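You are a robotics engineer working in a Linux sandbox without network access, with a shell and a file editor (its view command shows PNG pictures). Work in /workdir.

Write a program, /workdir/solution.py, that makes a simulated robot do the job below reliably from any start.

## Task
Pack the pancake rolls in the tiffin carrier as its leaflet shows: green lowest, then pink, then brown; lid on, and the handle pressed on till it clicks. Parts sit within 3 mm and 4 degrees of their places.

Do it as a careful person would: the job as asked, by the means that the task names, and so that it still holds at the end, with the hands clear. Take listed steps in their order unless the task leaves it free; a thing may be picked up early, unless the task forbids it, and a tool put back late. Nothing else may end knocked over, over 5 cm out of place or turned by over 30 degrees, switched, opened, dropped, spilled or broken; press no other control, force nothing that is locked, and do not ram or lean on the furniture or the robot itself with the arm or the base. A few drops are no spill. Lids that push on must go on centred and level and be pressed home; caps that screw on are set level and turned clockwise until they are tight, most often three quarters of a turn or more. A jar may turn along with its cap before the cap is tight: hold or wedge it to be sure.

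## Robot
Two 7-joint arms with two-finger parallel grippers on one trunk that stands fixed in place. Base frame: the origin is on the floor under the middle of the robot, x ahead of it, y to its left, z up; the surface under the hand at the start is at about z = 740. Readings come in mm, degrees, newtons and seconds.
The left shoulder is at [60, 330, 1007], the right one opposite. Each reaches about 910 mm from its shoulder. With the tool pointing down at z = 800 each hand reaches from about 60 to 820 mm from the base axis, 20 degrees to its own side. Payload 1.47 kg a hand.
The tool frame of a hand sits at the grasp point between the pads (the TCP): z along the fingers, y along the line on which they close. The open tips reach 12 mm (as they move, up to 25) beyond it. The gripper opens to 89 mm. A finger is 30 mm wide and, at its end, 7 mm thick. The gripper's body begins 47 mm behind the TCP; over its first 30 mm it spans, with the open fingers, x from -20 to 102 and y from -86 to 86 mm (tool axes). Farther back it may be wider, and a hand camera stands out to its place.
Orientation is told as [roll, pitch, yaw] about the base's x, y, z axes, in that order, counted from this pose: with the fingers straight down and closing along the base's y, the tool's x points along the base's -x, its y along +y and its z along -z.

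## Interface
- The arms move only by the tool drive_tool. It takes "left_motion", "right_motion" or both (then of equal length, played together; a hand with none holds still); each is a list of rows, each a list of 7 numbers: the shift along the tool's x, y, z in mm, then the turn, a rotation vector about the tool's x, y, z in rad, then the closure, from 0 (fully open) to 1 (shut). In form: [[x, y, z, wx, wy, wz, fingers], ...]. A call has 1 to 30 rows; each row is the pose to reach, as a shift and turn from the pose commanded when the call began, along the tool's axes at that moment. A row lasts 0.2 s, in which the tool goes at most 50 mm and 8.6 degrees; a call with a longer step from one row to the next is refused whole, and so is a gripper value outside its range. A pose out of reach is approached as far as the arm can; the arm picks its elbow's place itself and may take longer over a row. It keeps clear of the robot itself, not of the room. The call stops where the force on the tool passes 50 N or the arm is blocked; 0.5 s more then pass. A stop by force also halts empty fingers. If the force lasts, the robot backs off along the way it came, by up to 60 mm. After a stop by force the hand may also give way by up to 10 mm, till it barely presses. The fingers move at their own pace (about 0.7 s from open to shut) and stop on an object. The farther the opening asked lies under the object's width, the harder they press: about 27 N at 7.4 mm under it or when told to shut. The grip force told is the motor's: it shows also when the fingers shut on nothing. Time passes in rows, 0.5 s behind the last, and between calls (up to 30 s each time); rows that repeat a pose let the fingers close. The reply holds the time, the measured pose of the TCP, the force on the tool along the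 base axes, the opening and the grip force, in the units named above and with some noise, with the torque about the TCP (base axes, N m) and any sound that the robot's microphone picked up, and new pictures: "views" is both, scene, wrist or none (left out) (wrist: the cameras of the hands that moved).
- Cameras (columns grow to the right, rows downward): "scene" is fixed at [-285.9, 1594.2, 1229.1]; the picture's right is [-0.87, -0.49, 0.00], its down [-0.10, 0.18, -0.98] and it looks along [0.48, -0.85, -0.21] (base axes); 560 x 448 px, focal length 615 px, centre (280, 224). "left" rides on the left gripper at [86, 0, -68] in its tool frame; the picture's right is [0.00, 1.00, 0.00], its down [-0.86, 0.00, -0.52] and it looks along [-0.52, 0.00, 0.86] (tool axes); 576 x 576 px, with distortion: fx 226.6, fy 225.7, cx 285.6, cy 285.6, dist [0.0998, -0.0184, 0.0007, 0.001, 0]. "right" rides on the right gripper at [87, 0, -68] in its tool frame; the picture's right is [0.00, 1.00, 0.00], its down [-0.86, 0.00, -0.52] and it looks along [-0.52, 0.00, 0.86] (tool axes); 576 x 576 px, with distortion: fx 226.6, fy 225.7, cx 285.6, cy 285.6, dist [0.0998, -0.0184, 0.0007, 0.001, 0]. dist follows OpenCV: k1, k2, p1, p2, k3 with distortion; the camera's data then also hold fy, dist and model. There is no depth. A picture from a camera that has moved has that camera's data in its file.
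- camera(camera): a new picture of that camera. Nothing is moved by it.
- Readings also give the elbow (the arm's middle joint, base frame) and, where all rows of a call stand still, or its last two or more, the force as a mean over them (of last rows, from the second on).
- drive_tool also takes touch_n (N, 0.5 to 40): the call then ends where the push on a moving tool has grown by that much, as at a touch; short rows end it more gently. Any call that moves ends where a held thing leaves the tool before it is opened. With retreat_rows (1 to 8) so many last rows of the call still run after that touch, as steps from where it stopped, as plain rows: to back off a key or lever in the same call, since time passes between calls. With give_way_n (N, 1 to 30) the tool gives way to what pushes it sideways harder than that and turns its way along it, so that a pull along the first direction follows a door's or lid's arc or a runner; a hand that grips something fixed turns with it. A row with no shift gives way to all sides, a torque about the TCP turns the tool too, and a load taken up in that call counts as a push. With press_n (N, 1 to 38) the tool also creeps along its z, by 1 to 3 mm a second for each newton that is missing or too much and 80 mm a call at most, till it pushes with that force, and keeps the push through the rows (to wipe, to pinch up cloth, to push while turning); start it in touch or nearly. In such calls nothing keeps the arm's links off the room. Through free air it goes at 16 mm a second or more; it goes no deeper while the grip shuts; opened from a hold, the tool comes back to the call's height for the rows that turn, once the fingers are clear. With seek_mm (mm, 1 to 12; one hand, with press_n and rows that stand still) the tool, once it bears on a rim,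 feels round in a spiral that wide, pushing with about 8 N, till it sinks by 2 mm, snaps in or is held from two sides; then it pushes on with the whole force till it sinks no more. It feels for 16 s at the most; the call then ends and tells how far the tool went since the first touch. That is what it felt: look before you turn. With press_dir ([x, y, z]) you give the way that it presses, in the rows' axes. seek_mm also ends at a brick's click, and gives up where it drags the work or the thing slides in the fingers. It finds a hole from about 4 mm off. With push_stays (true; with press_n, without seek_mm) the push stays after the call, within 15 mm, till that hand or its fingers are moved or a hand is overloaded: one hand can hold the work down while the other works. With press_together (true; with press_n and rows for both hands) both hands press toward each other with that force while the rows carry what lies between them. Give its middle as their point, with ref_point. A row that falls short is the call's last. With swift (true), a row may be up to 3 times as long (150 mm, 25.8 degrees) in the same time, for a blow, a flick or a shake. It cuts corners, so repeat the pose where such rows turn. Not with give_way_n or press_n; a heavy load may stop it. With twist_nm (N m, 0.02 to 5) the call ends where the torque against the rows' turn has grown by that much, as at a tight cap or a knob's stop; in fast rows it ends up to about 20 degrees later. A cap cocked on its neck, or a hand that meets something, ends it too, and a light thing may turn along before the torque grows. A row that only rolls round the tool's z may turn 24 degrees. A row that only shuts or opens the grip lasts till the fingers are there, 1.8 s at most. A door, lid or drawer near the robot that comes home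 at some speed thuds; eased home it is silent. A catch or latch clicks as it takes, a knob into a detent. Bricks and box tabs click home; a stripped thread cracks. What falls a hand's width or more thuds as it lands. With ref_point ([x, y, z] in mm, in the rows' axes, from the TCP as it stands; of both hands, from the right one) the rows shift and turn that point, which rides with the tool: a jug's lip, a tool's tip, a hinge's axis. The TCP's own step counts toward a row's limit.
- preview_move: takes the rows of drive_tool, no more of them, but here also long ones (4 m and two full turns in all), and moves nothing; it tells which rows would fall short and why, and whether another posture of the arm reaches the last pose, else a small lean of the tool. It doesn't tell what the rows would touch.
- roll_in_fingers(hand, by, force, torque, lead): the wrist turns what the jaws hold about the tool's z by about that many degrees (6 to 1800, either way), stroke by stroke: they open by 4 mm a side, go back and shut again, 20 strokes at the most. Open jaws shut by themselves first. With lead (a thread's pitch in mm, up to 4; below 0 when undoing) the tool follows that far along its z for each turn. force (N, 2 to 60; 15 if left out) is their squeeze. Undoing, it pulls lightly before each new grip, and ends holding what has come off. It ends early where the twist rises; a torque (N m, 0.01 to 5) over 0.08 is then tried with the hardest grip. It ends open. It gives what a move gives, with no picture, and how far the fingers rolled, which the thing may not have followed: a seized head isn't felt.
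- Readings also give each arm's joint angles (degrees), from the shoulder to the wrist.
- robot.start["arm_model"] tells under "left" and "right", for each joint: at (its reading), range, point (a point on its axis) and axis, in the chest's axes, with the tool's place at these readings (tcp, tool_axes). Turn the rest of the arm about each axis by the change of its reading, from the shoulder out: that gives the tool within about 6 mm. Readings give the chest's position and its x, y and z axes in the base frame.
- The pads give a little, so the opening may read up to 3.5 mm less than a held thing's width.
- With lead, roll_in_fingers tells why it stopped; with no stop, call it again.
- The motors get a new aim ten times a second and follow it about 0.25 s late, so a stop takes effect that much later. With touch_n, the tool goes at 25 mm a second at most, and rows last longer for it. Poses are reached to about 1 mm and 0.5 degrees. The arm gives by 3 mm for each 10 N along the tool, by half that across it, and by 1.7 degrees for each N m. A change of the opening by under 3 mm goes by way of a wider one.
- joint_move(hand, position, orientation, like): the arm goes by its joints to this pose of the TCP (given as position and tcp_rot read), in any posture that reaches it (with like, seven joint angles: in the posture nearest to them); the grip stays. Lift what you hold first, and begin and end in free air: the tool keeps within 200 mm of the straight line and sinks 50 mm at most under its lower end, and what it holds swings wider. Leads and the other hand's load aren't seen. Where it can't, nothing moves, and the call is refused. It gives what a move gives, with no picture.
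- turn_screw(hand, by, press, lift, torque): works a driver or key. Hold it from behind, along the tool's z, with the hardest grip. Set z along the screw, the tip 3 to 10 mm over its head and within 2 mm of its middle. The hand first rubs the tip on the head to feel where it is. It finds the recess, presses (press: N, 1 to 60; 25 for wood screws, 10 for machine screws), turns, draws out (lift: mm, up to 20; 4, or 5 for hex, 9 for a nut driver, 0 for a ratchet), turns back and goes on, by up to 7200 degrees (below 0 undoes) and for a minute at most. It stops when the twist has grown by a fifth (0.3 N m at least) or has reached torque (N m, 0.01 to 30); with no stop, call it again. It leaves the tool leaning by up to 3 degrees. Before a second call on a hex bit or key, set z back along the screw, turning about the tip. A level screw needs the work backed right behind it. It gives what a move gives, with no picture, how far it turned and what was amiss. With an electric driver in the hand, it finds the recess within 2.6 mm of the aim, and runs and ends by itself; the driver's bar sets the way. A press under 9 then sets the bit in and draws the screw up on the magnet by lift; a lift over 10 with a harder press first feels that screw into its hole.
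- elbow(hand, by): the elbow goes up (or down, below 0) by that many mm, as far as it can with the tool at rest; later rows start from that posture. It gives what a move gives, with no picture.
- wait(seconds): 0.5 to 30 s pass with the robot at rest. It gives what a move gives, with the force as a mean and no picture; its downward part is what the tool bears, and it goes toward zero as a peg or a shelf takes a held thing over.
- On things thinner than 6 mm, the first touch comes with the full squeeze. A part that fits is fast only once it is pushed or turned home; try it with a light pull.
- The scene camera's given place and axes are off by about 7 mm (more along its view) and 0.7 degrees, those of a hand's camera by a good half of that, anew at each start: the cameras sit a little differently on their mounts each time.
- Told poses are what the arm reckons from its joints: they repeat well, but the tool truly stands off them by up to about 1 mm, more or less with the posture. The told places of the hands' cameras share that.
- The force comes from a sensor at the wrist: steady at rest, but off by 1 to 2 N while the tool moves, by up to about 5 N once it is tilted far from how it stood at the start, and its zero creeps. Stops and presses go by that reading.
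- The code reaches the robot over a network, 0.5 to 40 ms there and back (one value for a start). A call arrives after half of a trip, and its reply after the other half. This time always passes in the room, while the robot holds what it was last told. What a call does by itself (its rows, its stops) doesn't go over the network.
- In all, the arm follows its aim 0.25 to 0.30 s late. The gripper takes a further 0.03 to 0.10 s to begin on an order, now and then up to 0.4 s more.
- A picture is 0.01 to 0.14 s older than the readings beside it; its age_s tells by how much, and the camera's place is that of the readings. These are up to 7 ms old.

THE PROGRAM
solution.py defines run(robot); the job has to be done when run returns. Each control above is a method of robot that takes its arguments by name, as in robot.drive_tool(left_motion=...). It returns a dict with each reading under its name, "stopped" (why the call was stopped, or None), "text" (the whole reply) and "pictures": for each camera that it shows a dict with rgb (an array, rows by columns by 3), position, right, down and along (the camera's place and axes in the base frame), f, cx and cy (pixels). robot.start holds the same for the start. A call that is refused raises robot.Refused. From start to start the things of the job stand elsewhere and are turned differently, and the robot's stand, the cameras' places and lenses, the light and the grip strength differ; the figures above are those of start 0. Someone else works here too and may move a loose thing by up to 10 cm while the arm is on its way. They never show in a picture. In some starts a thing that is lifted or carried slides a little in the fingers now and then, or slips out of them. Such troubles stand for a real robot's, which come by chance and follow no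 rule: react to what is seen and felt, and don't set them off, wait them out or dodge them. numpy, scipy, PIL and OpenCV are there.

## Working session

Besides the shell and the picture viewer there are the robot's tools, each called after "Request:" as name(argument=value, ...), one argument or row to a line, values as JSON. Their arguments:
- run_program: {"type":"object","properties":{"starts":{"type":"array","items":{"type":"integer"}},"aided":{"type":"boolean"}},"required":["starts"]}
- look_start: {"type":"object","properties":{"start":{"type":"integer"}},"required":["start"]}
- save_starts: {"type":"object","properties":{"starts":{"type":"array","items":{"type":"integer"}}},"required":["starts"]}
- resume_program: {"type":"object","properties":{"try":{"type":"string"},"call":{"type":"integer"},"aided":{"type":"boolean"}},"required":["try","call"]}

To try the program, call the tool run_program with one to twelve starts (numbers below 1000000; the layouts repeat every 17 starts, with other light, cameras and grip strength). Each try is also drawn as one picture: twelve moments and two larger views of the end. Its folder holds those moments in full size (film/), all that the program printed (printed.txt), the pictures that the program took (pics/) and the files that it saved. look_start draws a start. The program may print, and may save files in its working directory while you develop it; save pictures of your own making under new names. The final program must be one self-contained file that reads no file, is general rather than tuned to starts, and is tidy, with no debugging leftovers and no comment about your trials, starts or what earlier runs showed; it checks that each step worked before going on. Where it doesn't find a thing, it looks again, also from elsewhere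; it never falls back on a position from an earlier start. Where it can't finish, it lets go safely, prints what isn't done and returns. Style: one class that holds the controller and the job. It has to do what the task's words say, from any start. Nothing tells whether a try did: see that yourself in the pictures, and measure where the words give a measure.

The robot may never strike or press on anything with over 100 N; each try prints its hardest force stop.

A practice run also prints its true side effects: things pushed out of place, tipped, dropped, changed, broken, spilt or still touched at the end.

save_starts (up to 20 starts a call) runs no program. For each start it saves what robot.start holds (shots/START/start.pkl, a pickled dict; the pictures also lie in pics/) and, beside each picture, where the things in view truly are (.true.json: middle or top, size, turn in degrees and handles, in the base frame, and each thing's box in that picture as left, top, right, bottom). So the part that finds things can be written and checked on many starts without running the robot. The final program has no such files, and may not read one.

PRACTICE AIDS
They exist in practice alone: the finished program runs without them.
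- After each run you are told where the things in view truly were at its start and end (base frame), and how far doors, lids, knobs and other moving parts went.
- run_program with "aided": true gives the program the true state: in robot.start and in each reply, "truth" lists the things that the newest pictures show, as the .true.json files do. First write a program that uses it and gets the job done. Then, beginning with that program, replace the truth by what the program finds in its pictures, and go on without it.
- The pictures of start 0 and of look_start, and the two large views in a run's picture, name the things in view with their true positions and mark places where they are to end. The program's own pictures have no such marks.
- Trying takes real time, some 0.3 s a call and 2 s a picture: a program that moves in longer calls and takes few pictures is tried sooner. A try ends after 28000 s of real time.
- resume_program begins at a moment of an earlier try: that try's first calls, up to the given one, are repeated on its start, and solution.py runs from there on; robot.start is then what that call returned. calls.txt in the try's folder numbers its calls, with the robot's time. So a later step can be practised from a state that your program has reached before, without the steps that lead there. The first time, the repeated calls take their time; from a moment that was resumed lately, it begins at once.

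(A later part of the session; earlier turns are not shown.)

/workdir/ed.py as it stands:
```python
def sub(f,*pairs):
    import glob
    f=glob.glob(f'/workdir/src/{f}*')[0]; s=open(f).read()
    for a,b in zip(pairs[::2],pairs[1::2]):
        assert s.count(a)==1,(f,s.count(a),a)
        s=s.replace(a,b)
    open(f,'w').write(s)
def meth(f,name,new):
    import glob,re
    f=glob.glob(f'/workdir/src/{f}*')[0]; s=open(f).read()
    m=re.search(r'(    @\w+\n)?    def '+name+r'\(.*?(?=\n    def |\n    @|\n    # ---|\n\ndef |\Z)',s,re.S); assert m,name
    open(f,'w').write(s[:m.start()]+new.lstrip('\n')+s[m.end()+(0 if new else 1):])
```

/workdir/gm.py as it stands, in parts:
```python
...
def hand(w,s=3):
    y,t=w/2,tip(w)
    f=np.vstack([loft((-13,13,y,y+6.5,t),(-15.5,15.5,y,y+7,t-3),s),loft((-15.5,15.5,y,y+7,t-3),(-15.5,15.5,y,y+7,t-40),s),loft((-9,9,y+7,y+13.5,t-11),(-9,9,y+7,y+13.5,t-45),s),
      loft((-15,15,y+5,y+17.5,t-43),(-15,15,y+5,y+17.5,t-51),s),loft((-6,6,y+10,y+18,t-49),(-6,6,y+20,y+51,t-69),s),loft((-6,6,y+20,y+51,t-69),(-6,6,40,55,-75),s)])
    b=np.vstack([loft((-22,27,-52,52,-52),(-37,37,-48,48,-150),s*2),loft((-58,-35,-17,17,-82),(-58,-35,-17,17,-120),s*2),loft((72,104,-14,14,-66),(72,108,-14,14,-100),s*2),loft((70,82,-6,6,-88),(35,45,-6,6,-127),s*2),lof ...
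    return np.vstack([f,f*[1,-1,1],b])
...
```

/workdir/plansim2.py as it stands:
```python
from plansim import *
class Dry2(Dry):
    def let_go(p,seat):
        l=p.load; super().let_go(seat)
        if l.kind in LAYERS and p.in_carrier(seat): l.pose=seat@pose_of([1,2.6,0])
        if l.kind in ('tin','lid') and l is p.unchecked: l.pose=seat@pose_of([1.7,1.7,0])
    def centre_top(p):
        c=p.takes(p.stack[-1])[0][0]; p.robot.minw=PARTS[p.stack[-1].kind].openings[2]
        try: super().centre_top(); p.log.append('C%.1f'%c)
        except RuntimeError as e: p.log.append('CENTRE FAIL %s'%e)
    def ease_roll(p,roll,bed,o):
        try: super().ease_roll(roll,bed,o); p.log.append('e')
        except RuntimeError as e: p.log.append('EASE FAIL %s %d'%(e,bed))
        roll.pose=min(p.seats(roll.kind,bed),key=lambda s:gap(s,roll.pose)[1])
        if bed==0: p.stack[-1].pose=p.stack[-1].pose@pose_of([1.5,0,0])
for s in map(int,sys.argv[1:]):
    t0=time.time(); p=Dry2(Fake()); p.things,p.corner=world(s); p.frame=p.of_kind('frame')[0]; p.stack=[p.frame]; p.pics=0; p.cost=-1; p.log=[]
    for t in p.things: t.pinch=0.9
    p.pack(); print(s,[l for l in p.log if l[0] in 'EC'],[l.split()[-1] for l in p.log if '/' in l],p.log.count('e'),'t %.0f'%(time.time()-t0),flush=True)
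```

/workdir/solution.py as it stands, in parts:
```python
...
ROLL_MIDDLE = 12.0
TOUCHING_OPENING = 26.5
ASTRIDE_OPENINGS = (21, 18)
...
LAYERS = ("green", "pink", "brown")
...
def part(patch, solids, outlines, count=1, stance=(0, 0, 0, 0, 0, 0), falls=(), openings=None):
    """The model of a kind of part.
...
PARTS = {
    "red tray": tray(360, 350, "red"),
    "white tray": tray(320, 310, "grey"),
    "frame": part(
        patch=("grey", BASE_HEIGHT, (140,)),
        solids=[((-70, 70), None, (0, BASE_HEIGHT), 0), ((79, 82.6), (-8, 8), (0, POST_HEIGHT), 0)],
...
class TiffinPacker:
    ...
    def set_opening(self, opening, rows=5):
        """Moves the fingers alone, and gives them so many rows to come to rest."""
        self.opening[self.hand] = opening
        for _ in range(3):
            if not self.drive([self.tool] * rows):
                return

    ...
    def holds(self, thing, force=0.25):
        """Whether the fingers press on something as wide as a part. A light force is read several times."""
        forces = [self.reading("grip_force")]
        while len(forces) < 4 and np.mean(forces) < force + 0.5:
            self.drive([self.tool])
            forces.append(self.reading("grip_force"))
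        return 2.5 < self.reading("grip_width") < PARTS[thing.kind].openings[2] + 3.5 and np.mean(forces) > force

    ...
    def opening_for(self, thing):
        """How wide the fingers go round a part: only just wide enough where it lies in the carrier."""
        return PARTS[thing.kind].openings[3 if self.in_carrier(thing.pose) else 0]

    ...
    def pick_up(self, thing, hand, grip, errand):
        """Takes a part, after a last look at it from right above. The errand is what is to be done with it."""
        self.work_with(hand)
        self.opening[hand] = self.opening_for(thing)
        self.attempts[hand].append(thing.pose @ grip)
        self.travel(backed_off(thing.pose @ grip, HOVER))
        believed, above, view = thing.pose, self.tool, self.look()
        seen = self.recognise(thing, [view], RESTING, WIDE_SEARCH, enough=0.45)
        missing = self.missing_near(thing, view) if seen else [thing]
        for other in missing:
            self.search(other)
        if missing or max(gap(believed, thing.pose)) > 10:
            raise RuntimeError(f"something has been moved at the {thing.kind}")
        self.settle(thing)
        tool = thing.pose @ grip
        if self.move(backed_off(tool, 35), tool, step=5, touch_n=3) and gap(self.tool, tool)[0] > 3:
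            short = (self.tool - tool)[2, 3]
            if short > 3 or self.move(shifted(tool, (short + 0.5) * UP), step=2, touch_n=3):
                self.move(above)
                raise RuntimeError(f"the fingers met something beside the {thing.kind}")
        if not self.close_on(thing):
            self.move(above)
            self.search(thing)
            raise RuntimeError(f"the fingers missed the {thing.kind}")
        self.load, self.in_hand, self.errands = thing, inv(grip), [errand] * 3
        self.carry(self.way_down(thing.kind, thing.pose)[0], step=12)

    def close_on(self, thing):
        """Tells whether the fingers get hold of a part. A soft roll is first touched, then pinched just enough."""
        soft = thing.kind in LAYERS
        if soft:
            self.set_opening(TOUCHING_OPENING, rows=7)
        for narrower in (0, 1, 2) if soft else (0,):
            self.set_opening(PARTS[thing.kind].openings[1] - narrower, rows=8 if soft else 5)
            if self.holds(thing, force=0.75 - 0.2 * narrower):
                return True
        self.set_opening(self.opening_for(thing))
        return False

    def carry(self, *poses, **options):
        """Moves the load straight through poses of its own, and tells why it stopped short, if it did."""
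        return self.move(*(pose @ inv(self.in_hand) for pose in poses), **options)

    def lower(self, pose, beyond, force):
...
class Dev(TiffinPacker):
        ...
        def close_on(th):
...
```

```bash
cd /workdir; for d in runs/054_*; do echo ${d#runs/054_}; grep "^RES" $d/log.txt | sed 's/^RES //; s/\. */ /g;' >/dev/null; grep "^RES" $d/log.txt | sed -E 's/^RES //; s/^(N[123]|P|R) [a-z]+\[[^]]*\]/  \1/' | tr '\n' ' ' | sed 's/N0/\nN0/g'; echo; done
```

```text
start101

N0 gr[15. 25.] 26.5>26.9/7,11,3 24.4w>24.7/21,138,1!   N1 26.5>26.9/0,1,1 25.9w>25.7/1,0,2 25.3>25.7/0,2,1 24.4w>24.5/13,7,5   P 0.6   R 24.4>24.7/2,5,2 23.1w>24.0/6,3,1! 
N0 gr[ 0. 10.] 26.5>26.9/6,2,1 24.4>24.0/18,26,23   N1 26.5>26.4/9,8,6 24.4>24.5/23,19,19   N2 26.5>26.9/8,10,8 24.4w>25.2/6,11,9!   P 0.9 0.2!   R 24.4>24.7/14,4,12 23.1w>24.0/20,8,7! 
N0 gr[15. 25.] 26.5>27.1/5,6,1 24.4w>25.2/7,6,6!   P    R 24.4>24.7/9,8,6 23.1>23.3/27,20,12 
start114

N0 pi[-15.  25.] 26.5>26.8/0,0,9 24.4>24.8/14,17,20   N1 26.5>26.8/3,4,5 24.4>24.4/18,20,15   N2 26.5>26.4/9,9,3 24.4>24.4/17,21,18   N3 26.5>26.4/4,8,9 24.4>24.4/17,24,18   P 1.2 0.2!   R 24.4>25.2/6,3,3 23.1w>23.7/18,22,21 
N0 gr[-0. 10.] 26.5>26.8/5,5,6 24.4>24.4/17,16,22   N1 26.5>26.8/3,12,9 24.4>24.4/15,17,17   N2 26.5>26.8/16,11,8 24.4>24.4/17,21,15   N3 26.5>26.8/9,8,12 24.4>24.4/14,20,20   P 1.3 2.0 1.9 1.2 1.9 1.8 0.6!   R 24.4>24.8/8,7,8 23.1w>23.1/12,8,11! 
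N0 gr[15. 25.] 26.5>27.2/4,3,5 24.4>24.8/14,21,18   N1 26.5>26.8/4,2,6 24.4>24.8/16,22,17   N2 26.5>26.8/7,7,7 24.4>24.4/20,22,17   N3 26.5>26.8/5,6,4 24.4>24.8/19,21,22   P 1.4 1.5 1.6 2.1 1.8 1.6 0.8! 1.0 
start115

N0 pi[-15.  25.] 26.5>26.9/0,4,0 25.9>26.9/0,1,5 25.3>25.6/11,12,4! 24.4w>24.8/14,12,16!   N1 26.5>26.9/1,5,3 24.4>24.8/17,14,20   N2 26.5>26.9/5,6,1 24.4>24.3/19,16,23   N3 26.5>26.9/5,7,3 24.4>24.3/20,19,20   P 1.0 2.2 1.5 1.7 1.4 1.2 1.8 1.7 
N0 pi[ 0. 10.] 26.5>26.9/3,5,4 24.4>24.3/16,17,18   N1 26.5w>26.4/6,5,5 24.4>24.3/19,22,20   N2 26.5>26.4/2,3,1 25.9>26.4/6,1,3 24.4w>24.8/12,11,8!   P 1.1! 0.9 1.7! 1.2 0.4!   R 24.4>24.8/14,4,7 23.1w>23.7/5,6,9! 
N0 gr[15. 25.] 26.5>26.9/9,0,2 24.4>24.3/19,18,22   N1 26.5>26.9/4,10,6 24.4>24.3/21,19,18   N2 26.5>26.9/11,4,10 24.4>24.3/14,17,24   N3 26.5>26.4/10,5,6 24.4>24.3/17,16,20   P 1.1 1.6 1.5 1.7 2.0 0.6!   R 24.4>25.3/5,2,9 23.1w>23.7/11,7,14! 
start118

N0 gr[15. 25.] 26.5>26.4/4,2,2 24.4w>24.8/23,14,13   N1 26.5>26.9/1,0,2 25.9>26.9/6,1,2 24.4w>24.8/4,7,2!   P    R 24.4>24.8/1,2,2 23.9>24.8/5,4,1 22.6>22.7/20,19,28 
N0 gr[-0. 10.] 26.5>26.9/8,7,11 24.4>24.0/25,27,26   N1 26.5>26.9/3,1,6 24.4>24.0/28,26,26   N2 26.5>26.9/7,3,8 24.4>24.0/25,21,25   N3 26.5>26.9/1,2,4 25.9w>25.9/7,12,14 24.4w>24.3/0,3,4!   P    R 24.4>24.3/3,7,7 23.1w>23.2/1,7,7! 
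N0 gr[15. 25.] 26.5>26.4/6,3,12 24.4>24.3/20,22,23   N1 26.5>26.4/6,6,11 24.4>24.3/22,17,18   N2 26.5>26.4/3,8,8 24.4>24.3/19,23,18   N3 26.5>26.4/5,5,4 24.4>24.3/23,19,18   P 1.5 1.2 1.7 2.3 2.3 2.4 1.7 1.1 
start119

N0 br[15. 25.] 26.5>26.9/5,4,2 24.4>23.9/27,26,28   N1 26.5>26.9/1,2,8 24.4>23.9/24,23,29   N2 26.5>27.1/8,1,0 24.4>23.9/27,25,26   N3 26.5w>27.1/6,8,2 24.4>24.4/26,25,23   P 2.4 1.7! 1.4 1.9 2.0 2.6 1.2 1.5 
N0 gr[ 0. 31.] 26.5>26.9/4,11,1 24.4>23.9/27,17,21   N1 26.5>26.9/0,4,0 25.9w>26.0/11,10,11 24.4>23.9/20,28,24   N2 26.5>26.9/1,5,5 24.4>23.9/23,23,22   N3 26.5>26.9/3,7,1 24.4>23.9/22,21,28   P 1.0! 1.3 1.1 0.8 1.3 1.5 1.3 0.6   R 24.4>24.4/4,12,9 23.1w>23.9/17,11,8! 
N0 gr[-15.  25.] 26.5>26.5/3,9,1 24.4>24.4/15,22,21   N1 26.5>26.5/6,8,8 24.4>24.4/16,23,18   N2 26.5>26.5/1,2,4 25.9>26.5/5,2,5 24.4>24.4/21,23,19   N3 26.5>26.5/8,5,6 24.4>24.4/20,21,21   P 1.1 0.5!   R 24.4>24.4/4,7,2 23.1w>23.2/18,11,13! 
start120

N0 gr[15. 25.] 26.5>26.7/6,6,2 24.4>24.9/24,18,17   N1 26.5>26.7/9,4,0 24.4>24.9/16,17,22   N2 26.5>26.7/3,5,5 24.4>24.9/17,17,19   N3 26.5>26.7/3,3,2 24.4>24.9/20,19,17   P 1.1 1.5 0.4!   R 24.4>24.4/9,9,6 23.1w>23.5/17,14,13 
N0 br[-0. 10.] 26.5>26.7/11,7,1 24.4>24.4/18,17,19   N1 26.5>26.7/12,12,14 24.4>24.9/11,13,14   P 0.9 1.0 0.8! 0.7 0.6   R 24.4>24.4/8,16,7 23.1w>23.5/21,18,19! 
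N0 pi[15. 25.] 26.5>26.7/12,7,3 24.4>24.9/14,16,18   N1 26.5>26.7/4,6,2 24.4>24.9/16,16,15   N2 26.5>26.7/4,8,8 24.4>24.9/16,20,24   N3 26.5>26.7/6,0,8 24.4>24.9/16,19,17   P 1.6 1.8 1.7 0.9 1.4 0.9 1.9 0.0!   R 24.4w>24.9/7,3,7 23.1w>24.1/19,14,11! 
start121

N0 br[-15.  25.] 26.5>27.2/3,5,6 24.4w>23.9/21,23,23   N1 26.5>26.7/1,4,1 25.9w>26.0/3,6,10 24.4w>24.8/0,3,0!   P    R 24.4>24.8/2,3,3 23.1>22.8/22,21,17 
N0 gr[ 0. 19.] 26.5w>26.7/6,5,7 24.4w>24.4/2,5,9!   P    R 24.4>24.4/1,4,4 23.1w>23.2/13,13,8 
N0 pi[-15.  25.] 26.5>26.5/5,10,9 24.4>24.4/21,23,16   N1 26.5>26.5/9,5,6 24.4>24.4/18,18,21   N2 26.5>26.5/2,4,5 24.4>24.4/24,24,23   N3 26.5>26.5/7,1,10 24.4>24.4/28,28,28   P 1.4 2.4 1.9 2.6 2.0! 1.5 2.1 2.0 
start124

N0 br[15. 25.] 26.5>27.2/6,13,10 24.4>24.8/12,19,16   N1 26.5>26.8/2,4,8 24.4>24.8/15,14,19   N2 26.5>26.8/4,6,11 24.4>24.5/14,20,19   N3 26.5>26.8/6,9,6 24.4>24.5/20,15,17   P 1.8 0.1!   R 24.4>24.8/6,6,4 23.1w>23.5/1,3,4! 
N0 pi[ 0. 10.] 26.5w>26.8/13,12,13 24.4>24.5/20,20,19   N1 26.5>26.8/10,14,7 24.4>24.5/15,17,15   N2 26.5>26.8/14,7,10 24.4>24.5/18,14,11   N3 26.5>26.8/8,3,13 24.4>24.5/16,15,14   P 1.0 1.5 2.0 0.1!   R 24.4>24.8/2,1,7 23.1w>23.2/2,3,1! 
N0 gr[15. 19.] 26.5>26.5/4,10,5 24.4>24.5/18,19,19   N1 26.5>26.5/10,9,4 24.4w>24.8/10,7,6!   P 0.5!   R 24.4>25.2/4,8,1 23.1w>23.5/14,16,11! 
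start85

N0 br[15. 25.] 26.5>27.2/7,6,8 24.4>24.5/24,23,25   N1 26.5>27.2/10,3,0 24.4>24.5/19,23,23   N2 26.5>26.8/9,2,6 24.4>24.8/19,20,16   N3 26.5>26.5/5,6,5 24.4>24.5/21,17,22   P 1.6 2.2 1.0 2.2 1.8 2.4 1.8 0.7! 
N0 gr[-0. 31.] 26.5>26.8/1,1,3 25.9w>26.5/7,3,1 24.4>23.9/24,18,22   N1 26.5>26.5/8,6,6 24.4>23.9/23,24,18   N2 26.5>26.5/12,12,5 24.4>24.5/24,19,27   N3 26.5>26.5/9,10,11 24.4>24.5/21,20,12   P 1.3 2.5 1.3 1.4 1.0! 1.0 0.9 0.6!   R 24.4>24.5/11,12,11 23.1w>23.6/14,18,6! 
N0 gr[-15.  25.] 26.5>26.8/8,6,8 24.4>24.8/22,11,19   N1 26.5>26.8/6,13,6 24.4>24.8/17,15,22   N2 26.5>26.5/5,4,4 24.4>24.5/22,22,21   N3 26.5>26.5/3,6,0 24.4>24.5/18,20,15   P 1.3 1.6 1.1! 0.9 0.4!   R 24.4>24.8/13,3,7 23.1w>23.6/8,8,11! 
start88

N0 gr[-15.  25.] 26.5>26.9/4,4,3 24.4>24.8/15,19,11   N1 26.5>26.9/9,4,7 24.4>24.8/17,15,18   N2 26.5>26.9/9,11,6 24.4>24.5/20,22,20   N3 26.5>26.9/5,10,4 24.4>24.5/21,19,17   P 1.6 1.3 0.4!   R 24.4>24.8/3,8,4 23.1w>23.1/8,9,11! 
N0 pi[-0. 10.] 26.5>26.9/15,7,11 24.4>24.5/17,20,18   N1 26.5>26.9/10,10,7 24.4>24.5/16,21,21   N2 26.5>26.9/11,9,15 24.4>24.5/16,15,19   N3 26.5>26.9/11,10,11 24.4>24.5/13,21,19   P 1.1 2.2 2.0! 2.2 1.7 1.7! 2.2 1.9 
N0 br[-15.  25.] 26.5>26.9/3,4,9 24.4>24.8/19,22,17   N1 26.5>26.9/11,9,11 24.4>24.8/15,20,14   N2 26.5>26.9/2,3,7 24.4>24.5/19,17,20   N3 26.5>26.2/9,8,5 24.4>24.5/22,17,22   P 1.8 1.6 1.4 0.4!   R 24.4>24.5/6,2,8 23.1w>23.4/3,3,6! 
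start92

N0 gr[-14.  25.] 26.5>26.6/2,2,8 24.4>24.8/18,16,17   N1 26.5>26.6/1,1,7 24.4>24.5/13,12,15   N2 26.5>26.3/8,8,9 24.4>24.5/16,23,20   N3 26.5w>26.3/9,5,8 24.4>24.5/15,23,17   P 1.7 1.1! 1.6 1.7 2.1 1.0 1.8 0.8! 
N0 br[ 0. 10.] 26.5>26.6/11,8,9 24.4>24.5/24,18,14   N1 26.5>26.6/7,12,7 24.4>24.5/23,24,15   N2 26.5w>26.6/6,11,10 24.4>24.5/15,18,21   N3 26.5>26.6/6,13,10 24.4>24.5/16,15,18   P 1.5 1.7 1.0! 1.1 0.6   R 24.4>24.8/11,10,8 23.1w>23.8/0,1,1! 
N0 br[-15.  25.] 26.5>26.6/5,6,4 24.4>24.5/19,22,16   N1 26.5>26.3/3,4,2 24.4>24.5/17,24,21   N2 26.5>26.3/12,9,10 24.4>24.5/19,17,26   N3 26.5>26.3/1,6,3 24.4>24.5/20,22,23   P 1.5 1.4! 1.2 1.6 1.3! 1.1! 0.0!   R 24.4>24.8/0,3,1 23.9>24.8/2,0,1 23.4w>24.1/7,6,7! 22.1>22.3/20,32,25 
start95

N0 pi[15. 25.] 26.5>26.8/15,13,10 24.4>24.7/17,22,23   N1 26.5>26.8/1,8,5 24.4>24.7/20,22,18   N2 26.5>26.8/7,11,6 24.4>24.4/13,19,20   N3 26.5>26.5/5,3,3 24.4>24.4/16,23,21   P 1.5 0.6!   R 24.4>24.4/2,3,6 23.1w>23.1/2,8,6! 
N0 gr[ 0. 10.] 26.5>26.8/11,9,5 24.4>24.4/20,21,18   N1 26.5>26.8/12,7,14 24.4>24.4/21,19,23   N2 26.5>26.8/9,8,15 24.4>24.4/18,20,20   N3 26.5>26.8/9,11,13 24.4>24.4/19,16,18   P 1.6 1.6 1.5 1.5 1.1 2.0 0.1!   R 24.4>24.7/2,0,1 23.9>24.7/1,1,1 23.4w>23.7/6,10,8 22.1w>22.4/0,0,1! 
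N0 br[15. 25.] 26.5>27.3/9,8,8 24.4>24.7/19,15,14   N1 26.5>26.8/4,11,6 24.4>24.7/23,18,16   N2 26.5>26.8/4,6,5 24.4>24.7/15,20,16   N3 26.5w>26.8/0,6,5 24.4>24.4/23,21,21   P 1.2 0.8! 1.3 1.1! 2.0 0.2!   R 24.4>24.7/4,6,1 23.1w>23.1/14,12,14! 
```

```bash
cd /workdir; python - <<'E'
from ed import *
meth('70','close_on','''    def close_on(self, thing):
        """Tells whether the fingers get hold of a part. A soft roll is first touched, then pinched just enough.

        Shorter moves than that pinch come with a jolt, so each narrower grip begins anew from the open hand.
        """
        soft = thing.kind in LAYERS
        for narrower in (0, 0.8, PINCH) if soft else (0,):
            opening = PARTS[thing.kind].openings[1] - narrower
            if soft:
                self.set_opening(opening + PINCH, rows=7)
            self.set_opening(opening, rows=8 if soft else 5)
            if self.holds(thing, force=0.62 - 0.13 * narrower):
                return True
            self.set_opening(self.opening_for(thing))
        return False
''')
sub('10','TOUCHING_OPENING = 26.5','PINCH = 2.1')
E
cat src/*.py > solution.py; diff final_053.py solution.py; grep -n "TOUCHING" solution.py; awk 'length>120' solution.py; python -c "import solution"; export OMP_NUM_THREADS=1 OPENBLAS_NUM_THREADS=1; timeout 100 python plansim2.py 3 2>&1 | tail -4 | cut -c1-200; cat src/*.py > solution.py; cp solution.py final_055.py; cp -r src src_055; tail -5 solution.py
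```

```text
45c45
< TOUCHING_OPENING = 26.5
---
> PINCH = 2.1
1210c1210,1213
<         """Tells whether the fingers get hold of a part. A soft roll is first touched, then pinched just enough."""
---
>         """Tells whether the fingers get hold of a part. A soft roll is first touched, then pinched just enough.
> 
>         Shorter moves than that pinch come with a jolt, so each narrower grip begins anew from the open hand.
>         """
1212,1216c1215,1220
<         if soft:
<             self.set_opening(TOUCHING_OPENING, rows=7)
<         for narrower in (0, 1, 2) if soft else (0,):
<             self.set_opening(PARTS[thing.kind].openings[1] - narrower, rows=8 if soft else 5)
<             if self.holds(thing, force=0.75 - 0.2 * narrower):
---
>         for narrower in (0, 0.8, PINCH) if soft else (0,):
>             opening = PARTS[thing.kind].openings[1] - narrower
>             if soft:
>                 self.set_opening(opening + PINCH, rows=7)
>             self.set_opening(opening, rows=8 if soft else 5)
>             if self.holds(thing, force=0.62 - 0.13 * narrower):
1218c1222
<         self.set_opening(self.opening_for(thing))
---
>             self.set_opening(self.opening_for(thing))
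The carrier is packed.
3 ['C0.0', 'C0.0', 'C0.0', 'C0.0', 'C0.0', 'C0.0', 'C0.0'] ['0.0', '1.6', '2.0', '0.1', '0.1', '1.6', '1.4', '0.1', '0.0', '1.3', '1.3', '0.1', '0.0', '0.1'] 9 t 60
        self.withdraw()


def run(robot):
    TiffinPacker(robot).pack()
```

Request:
run_program(
  starts=[125,126,127,128,129,130,131,132,133,134,135,136],
)

```text
start 125: the program ran to its end; ended at 1349 s after 781 calls; force stops 0; side effects: none; picture: runs/055_start125/film.png
truly, at the start (base frame, mm): carrier frame middle [448.0, 41.0, 830.0], turned -3.0 degrees; enamel tin middle [564.0, 279.0, 766.0], turned -134.0 degrees; green pancake roll middle [604.0, -259.0, 756.0], turned 121.0 degrees; green pancake roll middle [517.0, -195.0, 756.0], turned -147.0 degrees; green pancake roll middle [653.0, -182.0, 756.0], turned -3.0 degrees; enamel tin middle [560.0, 459.0, 766.0], turned -134.0 degrees; pink pancake roll middle [626.0, -105.0, 756.0], turned -62.0 degrees; pink pancake roll middle [655.0, -474.0, 752.0], turned -75.0 degrees; pink pancake roll middle [697.0, 80.0, 752.0], turned -120.0 degrees; enamel tin middle [738.0, 283.0, 766.0], turned -134.0 degrees; brown pancake roll middle [423.0, -141.0, 752.0], turned 171.0 degrees; brown pancake roll middle [621.0, 102.0, 752.0], turned -107.0 degrees; brown pancake roll middle [511.0, -279.0, 756.0], turned 69.0 degrees; enamel lid middle [734.0, 463.0, 762.0], turned -89.0 degrees; carrier handle middle [326.0, -260.0, 774.0], turned 43.0 degrees; white parts tray middle [618.0, -220.0, 746.0], turned -90.0 degrees
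truly, at the end (base frame, mm): carrier frame middle [449.0, 41.0, 830.0], turned -3.0 degrees; enamel tin middle [448.0, 41.0, 767.0], turned 177.0 degrees; enamel tin middle [449.0, 41.0, 812.0], turned 177.0 degrees; enamel tin middle [449.0, 41.0, 857.0], turned 177.0 degrees; enamel lid middle [450.0, 42.0, 891.0], turned 133.0 degrees; carrier handle middle [449.0, 41.0, 936.0], turned 178.0 degrees; red parts tray middle [649.0, 371.0, 746.0], turned -89.0 degrees; white parts tray middle [618.0, -220.0, 746.0], turned -90.0 degrees
Once more: the pink has left the hand.
The carrier is packed.

start 126: the program ran to its end; ended at 1085 s after 587 calls; force stops 0; side effects: none; picture: runs/055_start126/film.png
truly, at the start (base frame, mm): carrier frame middle [656.0, 108.0, 830.0], turned -89.0 degrees; enamel tin middle [593.0, 330.0, 766.0], turned -135.0 degrees; green pancake roll middle [509.0, 108.0, 752.0], turned -101.0 degrees; green pancake roll middle [578.0, -394.0, 752.0], turned -95.0 degrees; green pancake roll middle [624.0, -128.0, 756.0], turned -122.0 degrees; enamel tin middle [593.0, 510.0, 766.0], turned -135.0 degrees; pink pancake roll middle [801.0, -226.0, 756.0], turned 96.0 degrees; pink pancake roll middle [365.0, -110.0, 752.0], turned 125.0 degrees; pink pancake roll middle [675.0, -198.0, 756.0], turned 2.0 degrees; enamel tin middle [767.0, 330.0, 766.0], turned -135.0 degrees; brown pancake roll middle [421.0, -8.0, 752.0], turned -70.0 degrees; brown pancake roll middle [607.0, -35.0, 756.0], turned -12.0 degrees; brown pancake roll middle [728.0, -288.0, 756.0], turned 152.0 degrees; enamel lid middle [767.0, 510.0, 762.0], turned -90.0 degrees; carrier handle middle [785.0, -77.0, 776.0], turned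 -76.0 degrees; white parts tray middle [668.0, -170.0, 746.0], turned -90.0 degrees
truly, at the end (base frame, mm): carrier frame middle [656.0, 109.0, 830.0], turned -89.0 degrees; enamel tin middle [656.0, 108.0, 767.0], turned 92.0 degrees; enamel tin middle [655.0, 107.0, 812.0], turned 91.0 degrees; enamel tin middle [655.0, 107.0, 857.0], turned -88.0 degrees; enamel lid middle [654.0, 107.0, 891.0], turned -89.0 degrees; carrier handle middle [656.0, 109.0, 936.0], turned -89.0 degrees
Once more: something has been moved at the pink.
The carrier is packed.

start 127: the program ran to its end; ended at 961 s after 513 calls; force stops 0; side effects: none; picture: runs/055_start127/film.png
truly, at the start (base frame, mm): carrier frame middle [609.0, 61.0, 830.0], turned -84.0 degrees; enamel tin middle [543.0, 280.0, 766.0], turned -135.0 degrees; green pancake roll middle [725.0, 33.0, 752.0], turned -105.0 degrees; green pancake roll middle [367.0, -233.0, 752.0], turned 36.0 degrees; green pancake roll middle [523.0, -238.0, 756.0], turned -25.0 degrees; enamel tin middle [543.0, 460.0, 766.0], turned -135.0 degrees; pink pancake roll middle [542.0, -111.0, 756.0], turned -179.0 degrees; pink pancake roll middle [630.0, -350.0, 756.0], turned -25.0 degrees; pink pancake roll middle [456.0, 11.0, 752.0], turned 72.0 degrees; enamel tin middle [717.0, 280.0, 766.0], turned -135.0 degrees; brown pancake roll middle [542.0, -415.0, 752.0], turned 128.0 degrees; brown pancake roll middle [640.0, -95.0, 756.0], turned 158.0 degrees; brown pancake roll middle [654.0, -245.0, 756.0], turned 165.0 degrees; enamel lid middle [717.0, 460.0, 762.0], turned -90.0 degrees; carrier handle middle [728.0, -220.0, 778.0], turned -90.0 degrees; white parts tray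 middle [618.0, -220.0, 746.0], turned -90.0 degrees
truly, at the end (base frame, mm): carrier frame middle [609.0, 61.0, 830.0], turned -84.0 degrees; enamel tin middle [609.0, 61.0, 767.0], turned 95.0 degrees; enamel tin middle [609.0, 61.0, 812.0], turned 96.0 degrees; enamel tin middle [609.0, 61.0, 857.0], turned 95.0 degrees; enamel lid middle [610.0, 62.0, 891.0], turned -130.0 degrees; carrier handle middle [609.0, 61.0, 936.0], turned -84.0 degrees; red parts tray middle [630.0, 370.0, 746.0], turned -90.0 degrees; white parts tray middle [618.0, -220.0, 746.0], turned -90.0 degrees
The carrier is packed.

start 128: the program ran to its end; ended at 951 s after 505 calls; force stops 0; side effects: none; picture: runs/055_start128/film.png
truly, at the start (base frame, mm): carrier frame middle [680.0, 54.0, 830.0], turned -19.0 degrees; enamel tin middle [543.0, 280.0, 766.0], turned -135.0 degrees; green pancake roll middle [505.0, -298.0, 756.0], turned -97.0 degrees; green pancake roll middle [382.0, -154.0, 752.0], turned 89.0 degrees; green pancake roll middle [645.0, -207.0, 756.0], turned 154.0 degrees; enamel tin middle [543.0, 460.0, 766.0], turned -135.0 degrees; pink pancake roll middle [518.0, -163.0, 756.0], turned -2.0 degrees; pink pancake roll middle [351.0, -252.0, 752.0], turned -120.0 degrees; pink pancake roll middle [579.0, -467.0, 752.0], turned 44.0 degrees; enamel tin middle [717.0, 280.0, 766.0], turned -135.0 degrees; brown pancake roll middle [423.0, -68.0, 752.0], turned -17.0 degrees; brown pancake roll middle [578.0, -320.0, 756.0], turned 111.0 degrees; brown pancake roll middle [697.0, -311.0, 756.0], turned -156.0 degrees; enamel lid middle [717.0, 460.0, 762.0], turned -90.0 degrees; carrier handle middle [730.0, -171.0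, 778.0], turned -93.0 degrees; white parts tray middle [618.0, -220.0, 746.0], turned -90.0 degrees
truly, at the end (base frame, mm): carrier frame middle [680.0, 54.0, 830.0], turned -19.0 degrees; enamel tin middle [680.0, 55.0, 767.0], turned 160.0 degrees; enamel tin middle [680.0, 55.0, 812.0], turned 160.0 degrees; enamel tin middle [681.0, 55.0, 857.0], turned 160.0 degrees; enamel lid middle [681.0, 56.0, 891.0], turned -154.0 degrees; carrier handle middle [680.0, 54.0, 936.0], turned -19.0 degrees; red parts tray middle [630.0, 370.0, 746.0], turned -90.0 degrees; white parts tray middle [618.0, -220.0, 746.0], turned -90.0 degrees
The carrier is packed.

start 129: the program ran to its end; ended at 1056 s after 564 calls; force stops 0; side effects: none; picture: runs/055_start129/film.png
truly, at the start (base frame, mm): carrier frame middle [723.0, 63.0, 830.0], turned 94.0 degrees; enamel tin middle [593.0, 280.0, 766.0], turned -135.0 degrees; green pancake roll middle [568.0, -106.0, 756.0], turned -3.0 degrees; green pancake roll middle [562.0, -292.0, 756.0], turned 132.0 degrees; green pancake roll middle [675.0, -191.0, 756.0], turned 1.0 degrees; enamel tin middle [593.0, 460.0, 766.0], turned -135.0 degrees; pink pancake roll middle [495.0, 68.0, 752.0], turned -85.0 degrees; pink pancake roll middle [457.0, -214.0, 752.0], turned 84.0 degrees; pink pancake roll middle [676.0, -287.0, 756.0], turned -139.0 degrees; enamel tin middle [767.0, 280.0, 766.0], turned -135.0 degrees; brown pancake roll middle [568.0, -220.0, 756.0], turned -1.0 degrees; brown pancake roll middle [765.0, -153.0, 756.0], turned 50.0 degrees; brown pancake roll middle [585.0, -357.0, 756.0], turned 3.0 degrees; enamel lid middle [767.0, 460.0, 762.0], turned -90.0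 degrees; carrier handle middle [763.0, -336.0, 776.0], turned -103.0 degrees; white parts tray middle [668.0, -220.0, 746.0], turned -90.0 degrees
truly, at the end (base frame, mm): carrier frame middle [724.0, 64.0, 830.0], turned 94.0 degrees; enamel tin middle [724.0, 63.0, 767.0], turned 93.0 degrees; enamel tin middle [723.0, 64.0, 812.0], turned 93.0 degrees; enamel tin middle [723.0, 64.0, 857.0], turned -87.0 degrees; enamel lid middle [723.0, 65.0, 891.0], turned -131.0 degrees; carrier handle middle [724.0, 64.0, 936.0], turned -86.0 degrees
Once more: something has been moved at the green.
Once more: the tin did not go down the posts.
Once more: the tin did not go down the posts.
The carrier is packed.

start 130: the program ran to its end; ended at 1197 s after 682 calls; force stops 0; side effects: none; picture: runs/055_start130/film.png
truly, at the start (base frame, mm): carrier frame middle [608.0, 70.0, 830.0], turned -90.0 degrees; enamel tin middle [543.0, 280.0, 766.0], turned -135.0 degrees; green pancake roll middle [497.0, -138.0, 756.0], turned 51.0 degrees; green pancake roll middle [710.0, -319.0, 756.0], turned -74.0 degrees; green pancake roll middle [641.0, -182.0, 756.0], turned 147.0 degrees; enamel tin middle [543.0, 460.0, 766.0], turned -135.0 degrees; pink pancake roll middle [401.0, 26.0, 752.0], turned -163.0 degrees; pink pancake roll middle [554.0, -312.0, 756.0], turned 35.0 degrees; pink pancake roll middle [625.0, -248.0, 756.0], turned 2.0 degrees; enamel tin middle [717.0, 280.0, 766.0], turned -135.0 degrees; brown pancake roll middle [385.0, -231.0, 752.0], turned 116.0 degrees; brown pancake roll middle [739.0, 119.0, 752.0], turned -22.0 degrees; brown pancake roll middle [584.0, -45.0, 752.0], turned 0.0 degrees; enamel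 lid middle [717.0, 460.0, 762.0], turned -90.0 degrees; carrier handle middle [745.0, -62.0, 776.0], turned -107.0 degrees; white parts tray middle [618.0, -220.0, 746.0], turned -90.0 degrees
truly, at the end (base frame, mm): carrier frame middle [610.0, 71.0, 830.0], turned -91.0 degrees; enamel tin middle [610.0, 70.0, 767.0], turned 90.0 degrees; enamel tin middle [610.0, 70.0, 812.0], turned -91.0 degrees; enamel tin middle [610.0, 72.0, 857.0], turned 90.0 degrees; enamel lid middle [611.0, 72.0, 891.0], turned -44.0 degrees; carrier handle middle [610.0, 71.0, 936.0], turned -91.0 degrees; red parts tray middle [630.0, 370.0, 746.0], turned -90.0 degrees; white parts tray middle [618.0, -220.0, 746.0], turned -90.0 degrees
Once more: the tin has left the hand.
Once more: the fingers missed the brown.
The carrier is packed.

start 131: the program ran to its end; ended at 1368 s after 776 calls; force stops 0; side effects: none; picture: runs/055_start131/film.png
truly, at the start (base frame, mm): carrier frame middle [608.0, 70.0, 830.0], turned -90.0 degrees; enamel tin middle [543.0, 280.0, 766.0], turned -135.0 degrees; green pancake roll middle [546.0, -123.0, 756.0], turned 14.0 degrees; green pancake roll middle [407.0, -110.0, 752.0], turned -19.0 degrees; green pancake roll middle [347.0, -352.0, 752.0], turned -111.0 degrees; enamel tin middle [543.0, 460.0, 766.0], turned -135.0 degrees; pink pancake roll middle [537.0, -224.0, 756.0], turned 109.0 degrees; pink pancake roll middle [476.0, -445.0, 752.0], turned 67.0 degrees; pink pancake roll middle [461.0, 81.0, 752.0], turned -118.0 degrees; enamel tin middle [717.0, 280.0, 766.0], turned -135.0 degrees; brown pancake roll middle [411.0, -197.0, 752.0], turned -78.0 degrees; brown pancake roll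 middle [621.0, -182.0, 756.0], turned 90.0 degrees; brown pancake roll middle [611.0, -333.0, 756.0], turned 44.0 degrees; enamel lid middle [717.0, 460.0, 762.0], turned -90.0 degrees; carrier handle middle [730.0, -212.0, 778.0], turned -90.0 degrees; white parts tray middle [620.0, -212.0, 746.0], turned -90.0 degrees
truly, at the end (base frame, mm): carrier frame middle [610.0, 70.0, 830.0], turned -89.0 degrees; enamel tin middle [609.0, 70.0, 767.0], turned 90.0 degrees; enamel tin middle [610.0, 71.0, 812.0], turned 90.0 degrees; enamel tin middle [610.0, 70.0, 857.0], turned 91.0 degrees; enamel lid middle [609.0, 69.0, 891.0], turned -88.0 degrees; carrier handle middle [610.0, 70.0, 936.0], turned -89.0 degrees; red parts tray middle [630.0, 370.0, 746.0], turned -90.0 degrees; white parts tray middle [620.0, -212.0, 746.0], turned -90.0 degrees
Once more: the tin has left the hand.
Once more: the hand was stopped on its way.
Once more: the roll met something on its way into the tin.
Once more: the green has left the hand.
Once more: the green has left the hand.
The carrier is packed.

start 132: the program ran to its end; ended at 1362 s after 834 calls; force stops 0; side effects: none; picture: runs/055_start132/film.png
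truly, at the start (base frame, mm): carrier frame middle [416.0, -36.0, 830.0], turned -95.0 degrees; enamel tin middle [543.0, 180.0, 766.0], turned -135.0 degrees; green pancake roll middle [721.0, -380.0, 756.0], turned 82.0 degrees; green pancake roll middle [516.0, -342.0, 756.0], turned 86.0 degrees; green pancake roll middle [521.0, -251.0, 756.0], turned -73.0 degrees; enamel tin middle [543.0, 360.0, 766.0], turned -135.0 degrees; pink pancake roll middle [535.0, -168.0, 756.0], turned -180.0 degrees; pink pancake roll middle [518.0, -425.0, 756.0], turned -1.0 degrees; pink pancake roll middle [651.0, -195.0, 756.0], turned -108.0 degrees; enamel tin middle [717.0, 180.0, 766.0], turned -135.0 degrees; brown pancake roll middle [475.0, -503.0, 752.0], turned -177.0 degrees; brown pancake roll middle [715.0, -281.0, 756.0], turned 88.0 degrees; brown pancake roll middle [626.0, -363.0, 756.0], turned 65.0 degrees; enamel lid middle [717.0, 360.0, 762.0], turned -90.0 degrees; carrier handle middle [659.0, -75.0, 774.0], turned 16.0 degrees; white parts tray middle [619.0, -312.0, 746.0], turned -91.0 degrees
truly, at the end (base frame, mm): carrier frame middle [416.0, -37.0, 830.0], turned -95.0 degrees; enamel tin middle [417.0, -36.0, 767.0], turned 85.0 degrees; enamel tin middle [416.0, -37.0, 812.0], turned 86.0 degrees; pink pancake roll middle [412.0, -79.0, 806.0], turned 176.0 degrees; enamel tin middle [416.0, -38.0, 857.0], turned 86.0 degrees; enamel lid middle [415.0, -38.0, 891.0], turned 176.0 degrees; carrier handle middle [416.0, -37.0, 936.0], turned 84.0 degrees; red checked napkin middle [555.0, 536.0, 763.0], its own corners [[554.0, 631.0, 741.0], [655.0, 573.0, 741.0], [584.0, 486.0, 744.0], [464.0, 552.0, 741.0]], 19% lying open; white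 parts tray middle [619.0, -312.0, 746.0], turned -91.0 degrees; red parts tray middle [630.0, 270.0, 746.0], turned -90.0 degrees
The carrier is packed.

start 133: the program ran to its end; ended at 965 s after 532 calls; force stops 0; side effects: none; picture: runs/055_start133/film.png
truly, at the start (base frame, mm): carrier frame middle [596.0, 41.0, 830.0], turned -90.0 degrees; enamel tin middle [543.0, 280.0, 766.0], turned -135.0 degrees; green pancake roll middle [364.0, -66.0, 752.0], turned 170.0 degrees; green pancake roll middle [444.0, -256.0, 752.0], turned 93.0 degrees; green pancake roll middle [625.0, -191.0, 756.0], turned 1.0 degrees; enamel tin middle [543.0, 460.0, 766.0], turned -135.0 degrees; pink pancake roll middle [525.0, -206.0, 756.0], turned 40.0 degrees; pink pancake roll middle [517.0, -293.0, 756.0], turned -77.0 degrees; pink pancake roll middle [435.0, 55.0, 752.0], turned -55.0 degrees; enamel tin middle [717.0, 280.0, 766.0], turned -135.0 degrees; brown pancake roll middle [640.0, -125.0, 756.0], turned 47.0 degrees; brown pancake roll middle [742.0, 85.0, 752.0], turned 137.0 degrees; brown pancake roll middle [617.0, -347.0, 756.0], turned 23.0 degrees; enamel lid middle [717.0, 460.0, 762.0], turned -90.0 degrees; carrier handle middle [728.0, -220.0, 778.0], turned -90.0 degrees; white parts tray middle [618.0, -220.0, 746.0], turned -90.0 degrees
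truly, at the end (base frame, mm): carrier frame middle [596.0, 41.0, 830.0], turned -90.0 degrees; enamel tin middle [596.0, 40.0, 767.0], turned 89.0 degrees; enamel tin middle [596.0, 40.0, 812.0], turned 90.0 degrees; enamel tin middle [596.0, 40.0, 857.0], turned 89.0 degrees; enamel lid middle [596.0, 39.0, 891.0], turned -87.0 degrees; carrier handle middle [596.0, 41.0, 936.0], turned -90.0 degrees; red parts tray middle [630.0, 370.0, 746.0], turned -90.0 degrees; white parts tray middle [618.0, -220.0, 746.0], turned -90.0 degrees
The carrier is packed.

start 134: the program ran to its end; ended at 1128 s after 618 calls; force stops 0; side effects: none; picture: runs/055_start134/film.png
truly, at the start (base frame, mm): carrier frame middle [655.0, 6.0, 830.0], turned -89.0 degrees; enamel tin middle [593.0, 230.0, 766.0], turned -135.0 degrees; green pancake roll middle [556.0, -315.0, 756.0], turned 63.0 degrees; green pancake roll middle [443.0, -112.0, 752.0], turned -141.0 degrees; green pancake roll middle [624.0, -226.0, 756.0], turned 180.0 degrees; enamel tin middle [593.0, 410.0, 766.0], turned -135.0 degrees; pink pancake roll middle [454.0, -446.0, 752.0], turned 158.0 degrees; pink pancake roll middle [651.0, -145.0, 756.0], turned -40.0 degrees; pink pancake roll middle [673.0, -398.0, 756.0], turned -148.0 degrees; enamel tin middle [767.0, 230.0, 766.0], turned -135.0 degrees; brown pancake roll middle [783.0, 28.0, 752.0], turned 33.0 degrees; brown pancake roll middle [532.0, -45.0, 752.0], turned -55.0 degrees; brown pancake roll middle [447.0, -218.0, 752.0], turned 101.0 degrees; enamel lid middle [767.0, 410.0, 762.0], turned -90.0 degrees; carrier handle middle [755.0, -183.0, 776.0], turned -88.0 degrees; white parts tray middle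 [668.0, -270.0, 746.0], turned -90.0 degrees
truly, at the end (base frame, mm): carrier frame middle [655.0, 6.0, 830.0], turned -90.0 degrees; enamel tin middle [655.0, 6.0, 767.0], turned 90.0 degrees; enamel tin middle [656.0, 6.0, 812.0], turned 91.0 degrees; enamel tin middle [656.0, 5.0, 857.0], turned -90.0 degrees; enamel lid middle [656.0, 5.0, 891.0], turned -135.0 degrees; carrier handle middle [655.0, 6.0, 936.0], turned -89.0 degrees
Once more: the hand was stopped on its way.
Once more: the tin has left the hand.
Once more: the hand was stopped on its way.
The carrier is packed.

start 135: the program ran to its end; ended at 1634 s after 882 calls; force stops 0; side effects: none; picture: runs/055_start135/film.png
truly, at the start (base frame, mm): carrier frame middle [744.0, 51.0, 830.0], turned 179.0 degrees; enamel tin middle [581.0, 270.0, 766.0], turned -129.0 degrees; green pancake roll middle [504.0, 90.0, 752.0], turned 104.0 degrees; green pancake roll middle [563.0, 5.0, 752.0], turned -23.0 degrees; green pancake roll middle [671.0, -155.0, 756.0], turned -174.0 degrees; enamel tin middle [564.0, 449.0, 766.0], turned -129.0 degrees; pink pancake roll middle [568.0, -163.0, 756.0], turned -2.0 degrees; pink pancake roll middle [570.0, -291.0, 756.0], turned 91.0 degrees; pink pancake roll middle [700.0, -244.0, 756.0], turned -159.0 degrees; enamel tin middle [755.0, 287.0, 766.0], turned -129.0 degrees; brown pancake roll middle [710.0, -321.0, 756.0], turned -59.0 degrees; brown pancake roll middle [467.0, -161.0, 752.0], turned 102.0 degrees; brown pancake roll middle [585.0, -441.0, 752.0], turned -148.0 degrees; enamel lid middle [737.0, 466.0, 762.0], turned -84.0 degrees; carrier handle middle [778.0, -220.0, 778.0], turned -90.0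 degrees; red parts tray middle [659.0, 368.0, 746.0], turned -84.0 degrees
truly, at the end (base frame, mm): carrier frame middle [744.0, 51.0, 830.0], turned 178.0 degrees; enamel tin middle [742.0, 52.0, 767.0], turned 178.0 degrees; enamel tin middle [742.0, 52.0, 812.0], turned 179.0 degrees; enamel tin middle [744.0, 50.0, 857.0], turned 178.0 degrees; enamel lid middle [744.0, 51.0, 891.0], turned -178.0 degrees; carrier handle middle [744.0, 51.0, 936.0], turned -1.0 degrees; red parts tray middle [659.0, 368.0, 746.0], turned -84.0 degrees
Once more: the fingers met something beside the tin.
Once more: something has been moved at the tin.
Once more: the brown has left the hand.
Once more: the fingers met something beside the brown.
Once more: the fingers met something beside the brown.
Once more: the fingers met something beside the brown.
Once more: the fingers met something beside the brown.
Once more: the fingers met something beside the brown.
Once more: the fingers met something beside the brown.
Once more: the fingers met something beside the brown.
Once more: the fingers met something beside the brown.
The carrier is packed.

start 136: the program ran to its end; ended at 1271 s after 735 calls; force stops 0; side effects: none; picture: runs/055_start136/film.png
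truly, at the start (base frame, mm): carrier frame middle [485.0, 60.0, 830.0], turned -86.0 degrees; enamel tin middle [543.0, 280.0, 766.0], turned -135.0 degrees; green pancake roll middle [745.0, 44.0, 752.0], turned 74.0 degrees; green pancake roll middle [579.0, -120.0, 756.0], turned 148.0 degrees; green pancake roll middle [325.0, -117.0, 752.0], turned 90.0 degrees; enamel tin middle [543.0, 460.0, 766.0], turned -135.0 degrees; pink pancake roll middle [518.0, -206.0, 756.0], turned -161.0 degrees; pink pancake roll middle [424.0, -350.0, 752.0], turned -21.0 degrees; pink pancake roll middle [651.0, -218.0, 756.0], turned -77.0 degrees; enamel tin middle [717.0, 280.0, 766.0], turned -135.0 degrees; brown pancake roll middle [687.0, -423.0, 752.0], turned 39.0 degrees; brown pancake roll middle [619.0, 88.0, 752.0], turned -96.0 degrees; brown pancake roll middle [587.0, -305.0, 756.0], turned -20.0 degrees; enamel lid middle [717.0, 460.0, 762.0], turned -90.0 degrees; carrier handle middle [728.0, -220.0, 778.0], turned -90.0 degrees; white parts tray middle [618.0, -220.0, 746.0], turned -90.0 degrees
truly, at the end (base frame, mm): carrier frame middle [486.0, 60.0, 830.0], turned -86.0 degrees; enamel tin middle [486.0, 59.0, 767.0], turned 94.0 degrees; enamel tin middle [486.0, 61.0, 812.0], turned 94.0 degrees; enamel tin middle [485.0, 59.0, 857.0], turned 93.0 degrees; enamel lid middle [485.0, 60.0, 891.0], turned -133.0 degrees; carrier handle middle [486.0, 60.0, 936.0], turned -86.0 degrees; red parts tray middle [630.0, 370.0, 746.0], turned -90.0 degrees; white parts tray middle [619.0, -220.0, 746.0], turned -90.0 degrees
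Once more: the fingers missed the green.
The carrier is packed.
```

```bash
cd /workdir; cmp solution.py final_055.py && echo same; sed -n 1,200p src/40_look.py | head -150; cat runs/055_start125/pics/$(ls runs/055_start125/pics | grep json | sed -n 30p)
```

```text
same

    # ---------------------------------------------------------------- looking

    def look(self):
        """A picture from the working hand, with a mask of the pixels that the hand leaves free."""
        picture = self.robot.camera(camera=self.hand)["pictures"][self.hand]
        axes = np.array([picture["right"], picture["down"], picture["along"]], float).T
        told = pose_of(picture["position"], Rotation.from_matrix(axes).as_matrix())
        lens = np.array([[picture["f"], 0, picture["cx"]], [0, picture.get("fy", picture["f"]), picture["cy"]],
                         [0, 0, 1]])
        view = SimpleNamespace(hand=self.hand, rgb=np.asarray(picture["rgb"], np.float32), told=told, lens=lens,
                               distortion=np.array(picture.get("dist", np.zeros(5)), float), tool=self.tool,
                               opening=round(self.state[f"{self.hand}_grip_width"]))
        self.place_camera(view)
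        return view

    def place_camera(self, view):
        view.camera = view.told @ self.mount[view.hand]
        hidden = np.zeros(view.rgb.shape[:2], np.uint8)
        for piece in hand_shape(view.opening).fingers:
            cv2.fillConvexPoly(hidden, cv2.convexHull(project(view, apply(view.tool, piece)).astype(np.int32)), 1)
        hidden[int(project(view, apply(view.tool, [28, 0, -48]))[1]):] = 1
        view.free = 1 - cv2.dilate(hidden, np.ones((9, 9), np.uint8)).astype(np.float32)

    def calibrate(self):
        """Turns the hand about its camera to learn how that sits on its mount. Gives the pictures taken."""
        side, views = SIDE[self.hand], []
        for x, y, azimuth, lean, tilt in ((540, 220, -100, 0, 22), (580, 220, -30, 0, 3), (560, 200, 0, 0, 28),
                                          (585, 180, 0, 22, 22), (535, 180, 80, 0, 25), (530, 215, 10, -20, 20)):
            axes = attitude(azimuth * side, lean * side, tilt)
            self.move(pose_of([x, y * side, TABLE_Z + 345] - axes @ CAMERA_IN_TOOL, axes))
            views.append(self.look())
        lines, seen = self.track_corners(views[2], views)

        def misses(mount):
            cameras = np.array([view.told @ nudge(mount) for view in views])
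            eyes, along = cameras[:, :3, 3], np.einsum("vij,vpj->vpi", cameras[:, :3, :3], lines)
            across = (np.eye(3) - along[..., None] * along[..., None, :]) * seen[..., None, None]
            points = np.linalg.solve(across.sum(0), np.einsum("vpij,vj->pi", across, eyes)[..., None])[..., 0]
            errors = (unit(points - eyes[:, None]) - along)[seen] * views[0].lens[0, 0]
            return np.r_[errors.ravel(), mount / [40, 40, 40, 4, 4, 4]]

        mount = np.zeros(6)
        for scale in (1.0, 0.2):
            mount = least_squares(misses, mount, loss="cauchy", f_scale=scale).x
        self.mount[self.hand] = nudge(mount)
        for view in views:
            self.place_camera(view)
        return views

    @staticmethod
    def track_corners(first, views):
        """Sight lines of the first view's corners in all views, and where they were really found."""
        def texture(rgb):
            grey = np.log(blur(rgb.mean(axis=2), 0.8) + 15)
            return np.clip(128 + 220 * (grey - blur(grey, 5)), 0, 255).astype(np.uint8)

        def inner(free):
            return cv2.erode((free > 0.99).astype(np.uint8), np.ones((31, 31), np.uint8), borderValue=0)

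        level, shape, template = TABLE_Z + 20, first.free.shape, texture(first.rgb)
        corners = cv2.goodFeaturesToTrack(template, 250, 0.02, 8, mask=inner(first.free), blockSize=7)
        if corners is None:
            raise RuntimeError("a hand camera shows nothing")
        ground = on_level(first, np.indices(shape)[::-1].transpose(1, 2, 0), level).reshape(*shape, 3)
        lines, seen = [], []
        for view in views:
            pixels = project(view, ground)
            warped = texture(sample(view.rgb, pixels))
            there, found, _ = cv2.calcOpticalFlowPyrLK(template, warped, corners, None, winSize=(15, 15), maxLevel=2)
            back, _, _ = cv2.calcOpticalFlowPyrLK(warped, template, there, None, winSize=(15, 15), maxLevel=2)
            seen.append((found[:, 0] > 0) & (norm(back - corners, axis=2)[:, 0] < 0.3)
                        & (sample(inner(sample(view.free, pixels)), there[:, 0]) > 0))
            lines.append(sight_lines(view, project(view, on_level(first, there, level))))
        keep = np.sum(seen, axis=0) >= 4
        return np.array(lines)[:, keep], np.array(seen)[:, keep]
{"position": [448.0, 39.9, 1061.2], "right": [-0.0592, -0.9983, 0.0013], "down": [-0.9758, 0.0581, 0.2111], "along": [-0.2108, 0.0112, -0.9775], "f": 226.6, "cx": 285.6, "cy": 285.6, "fy": 225.7, "dist": [0.0998, -0.0184, 0.0007, 0.001, 0], "model": "radial", "age_s": 0.122}
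```

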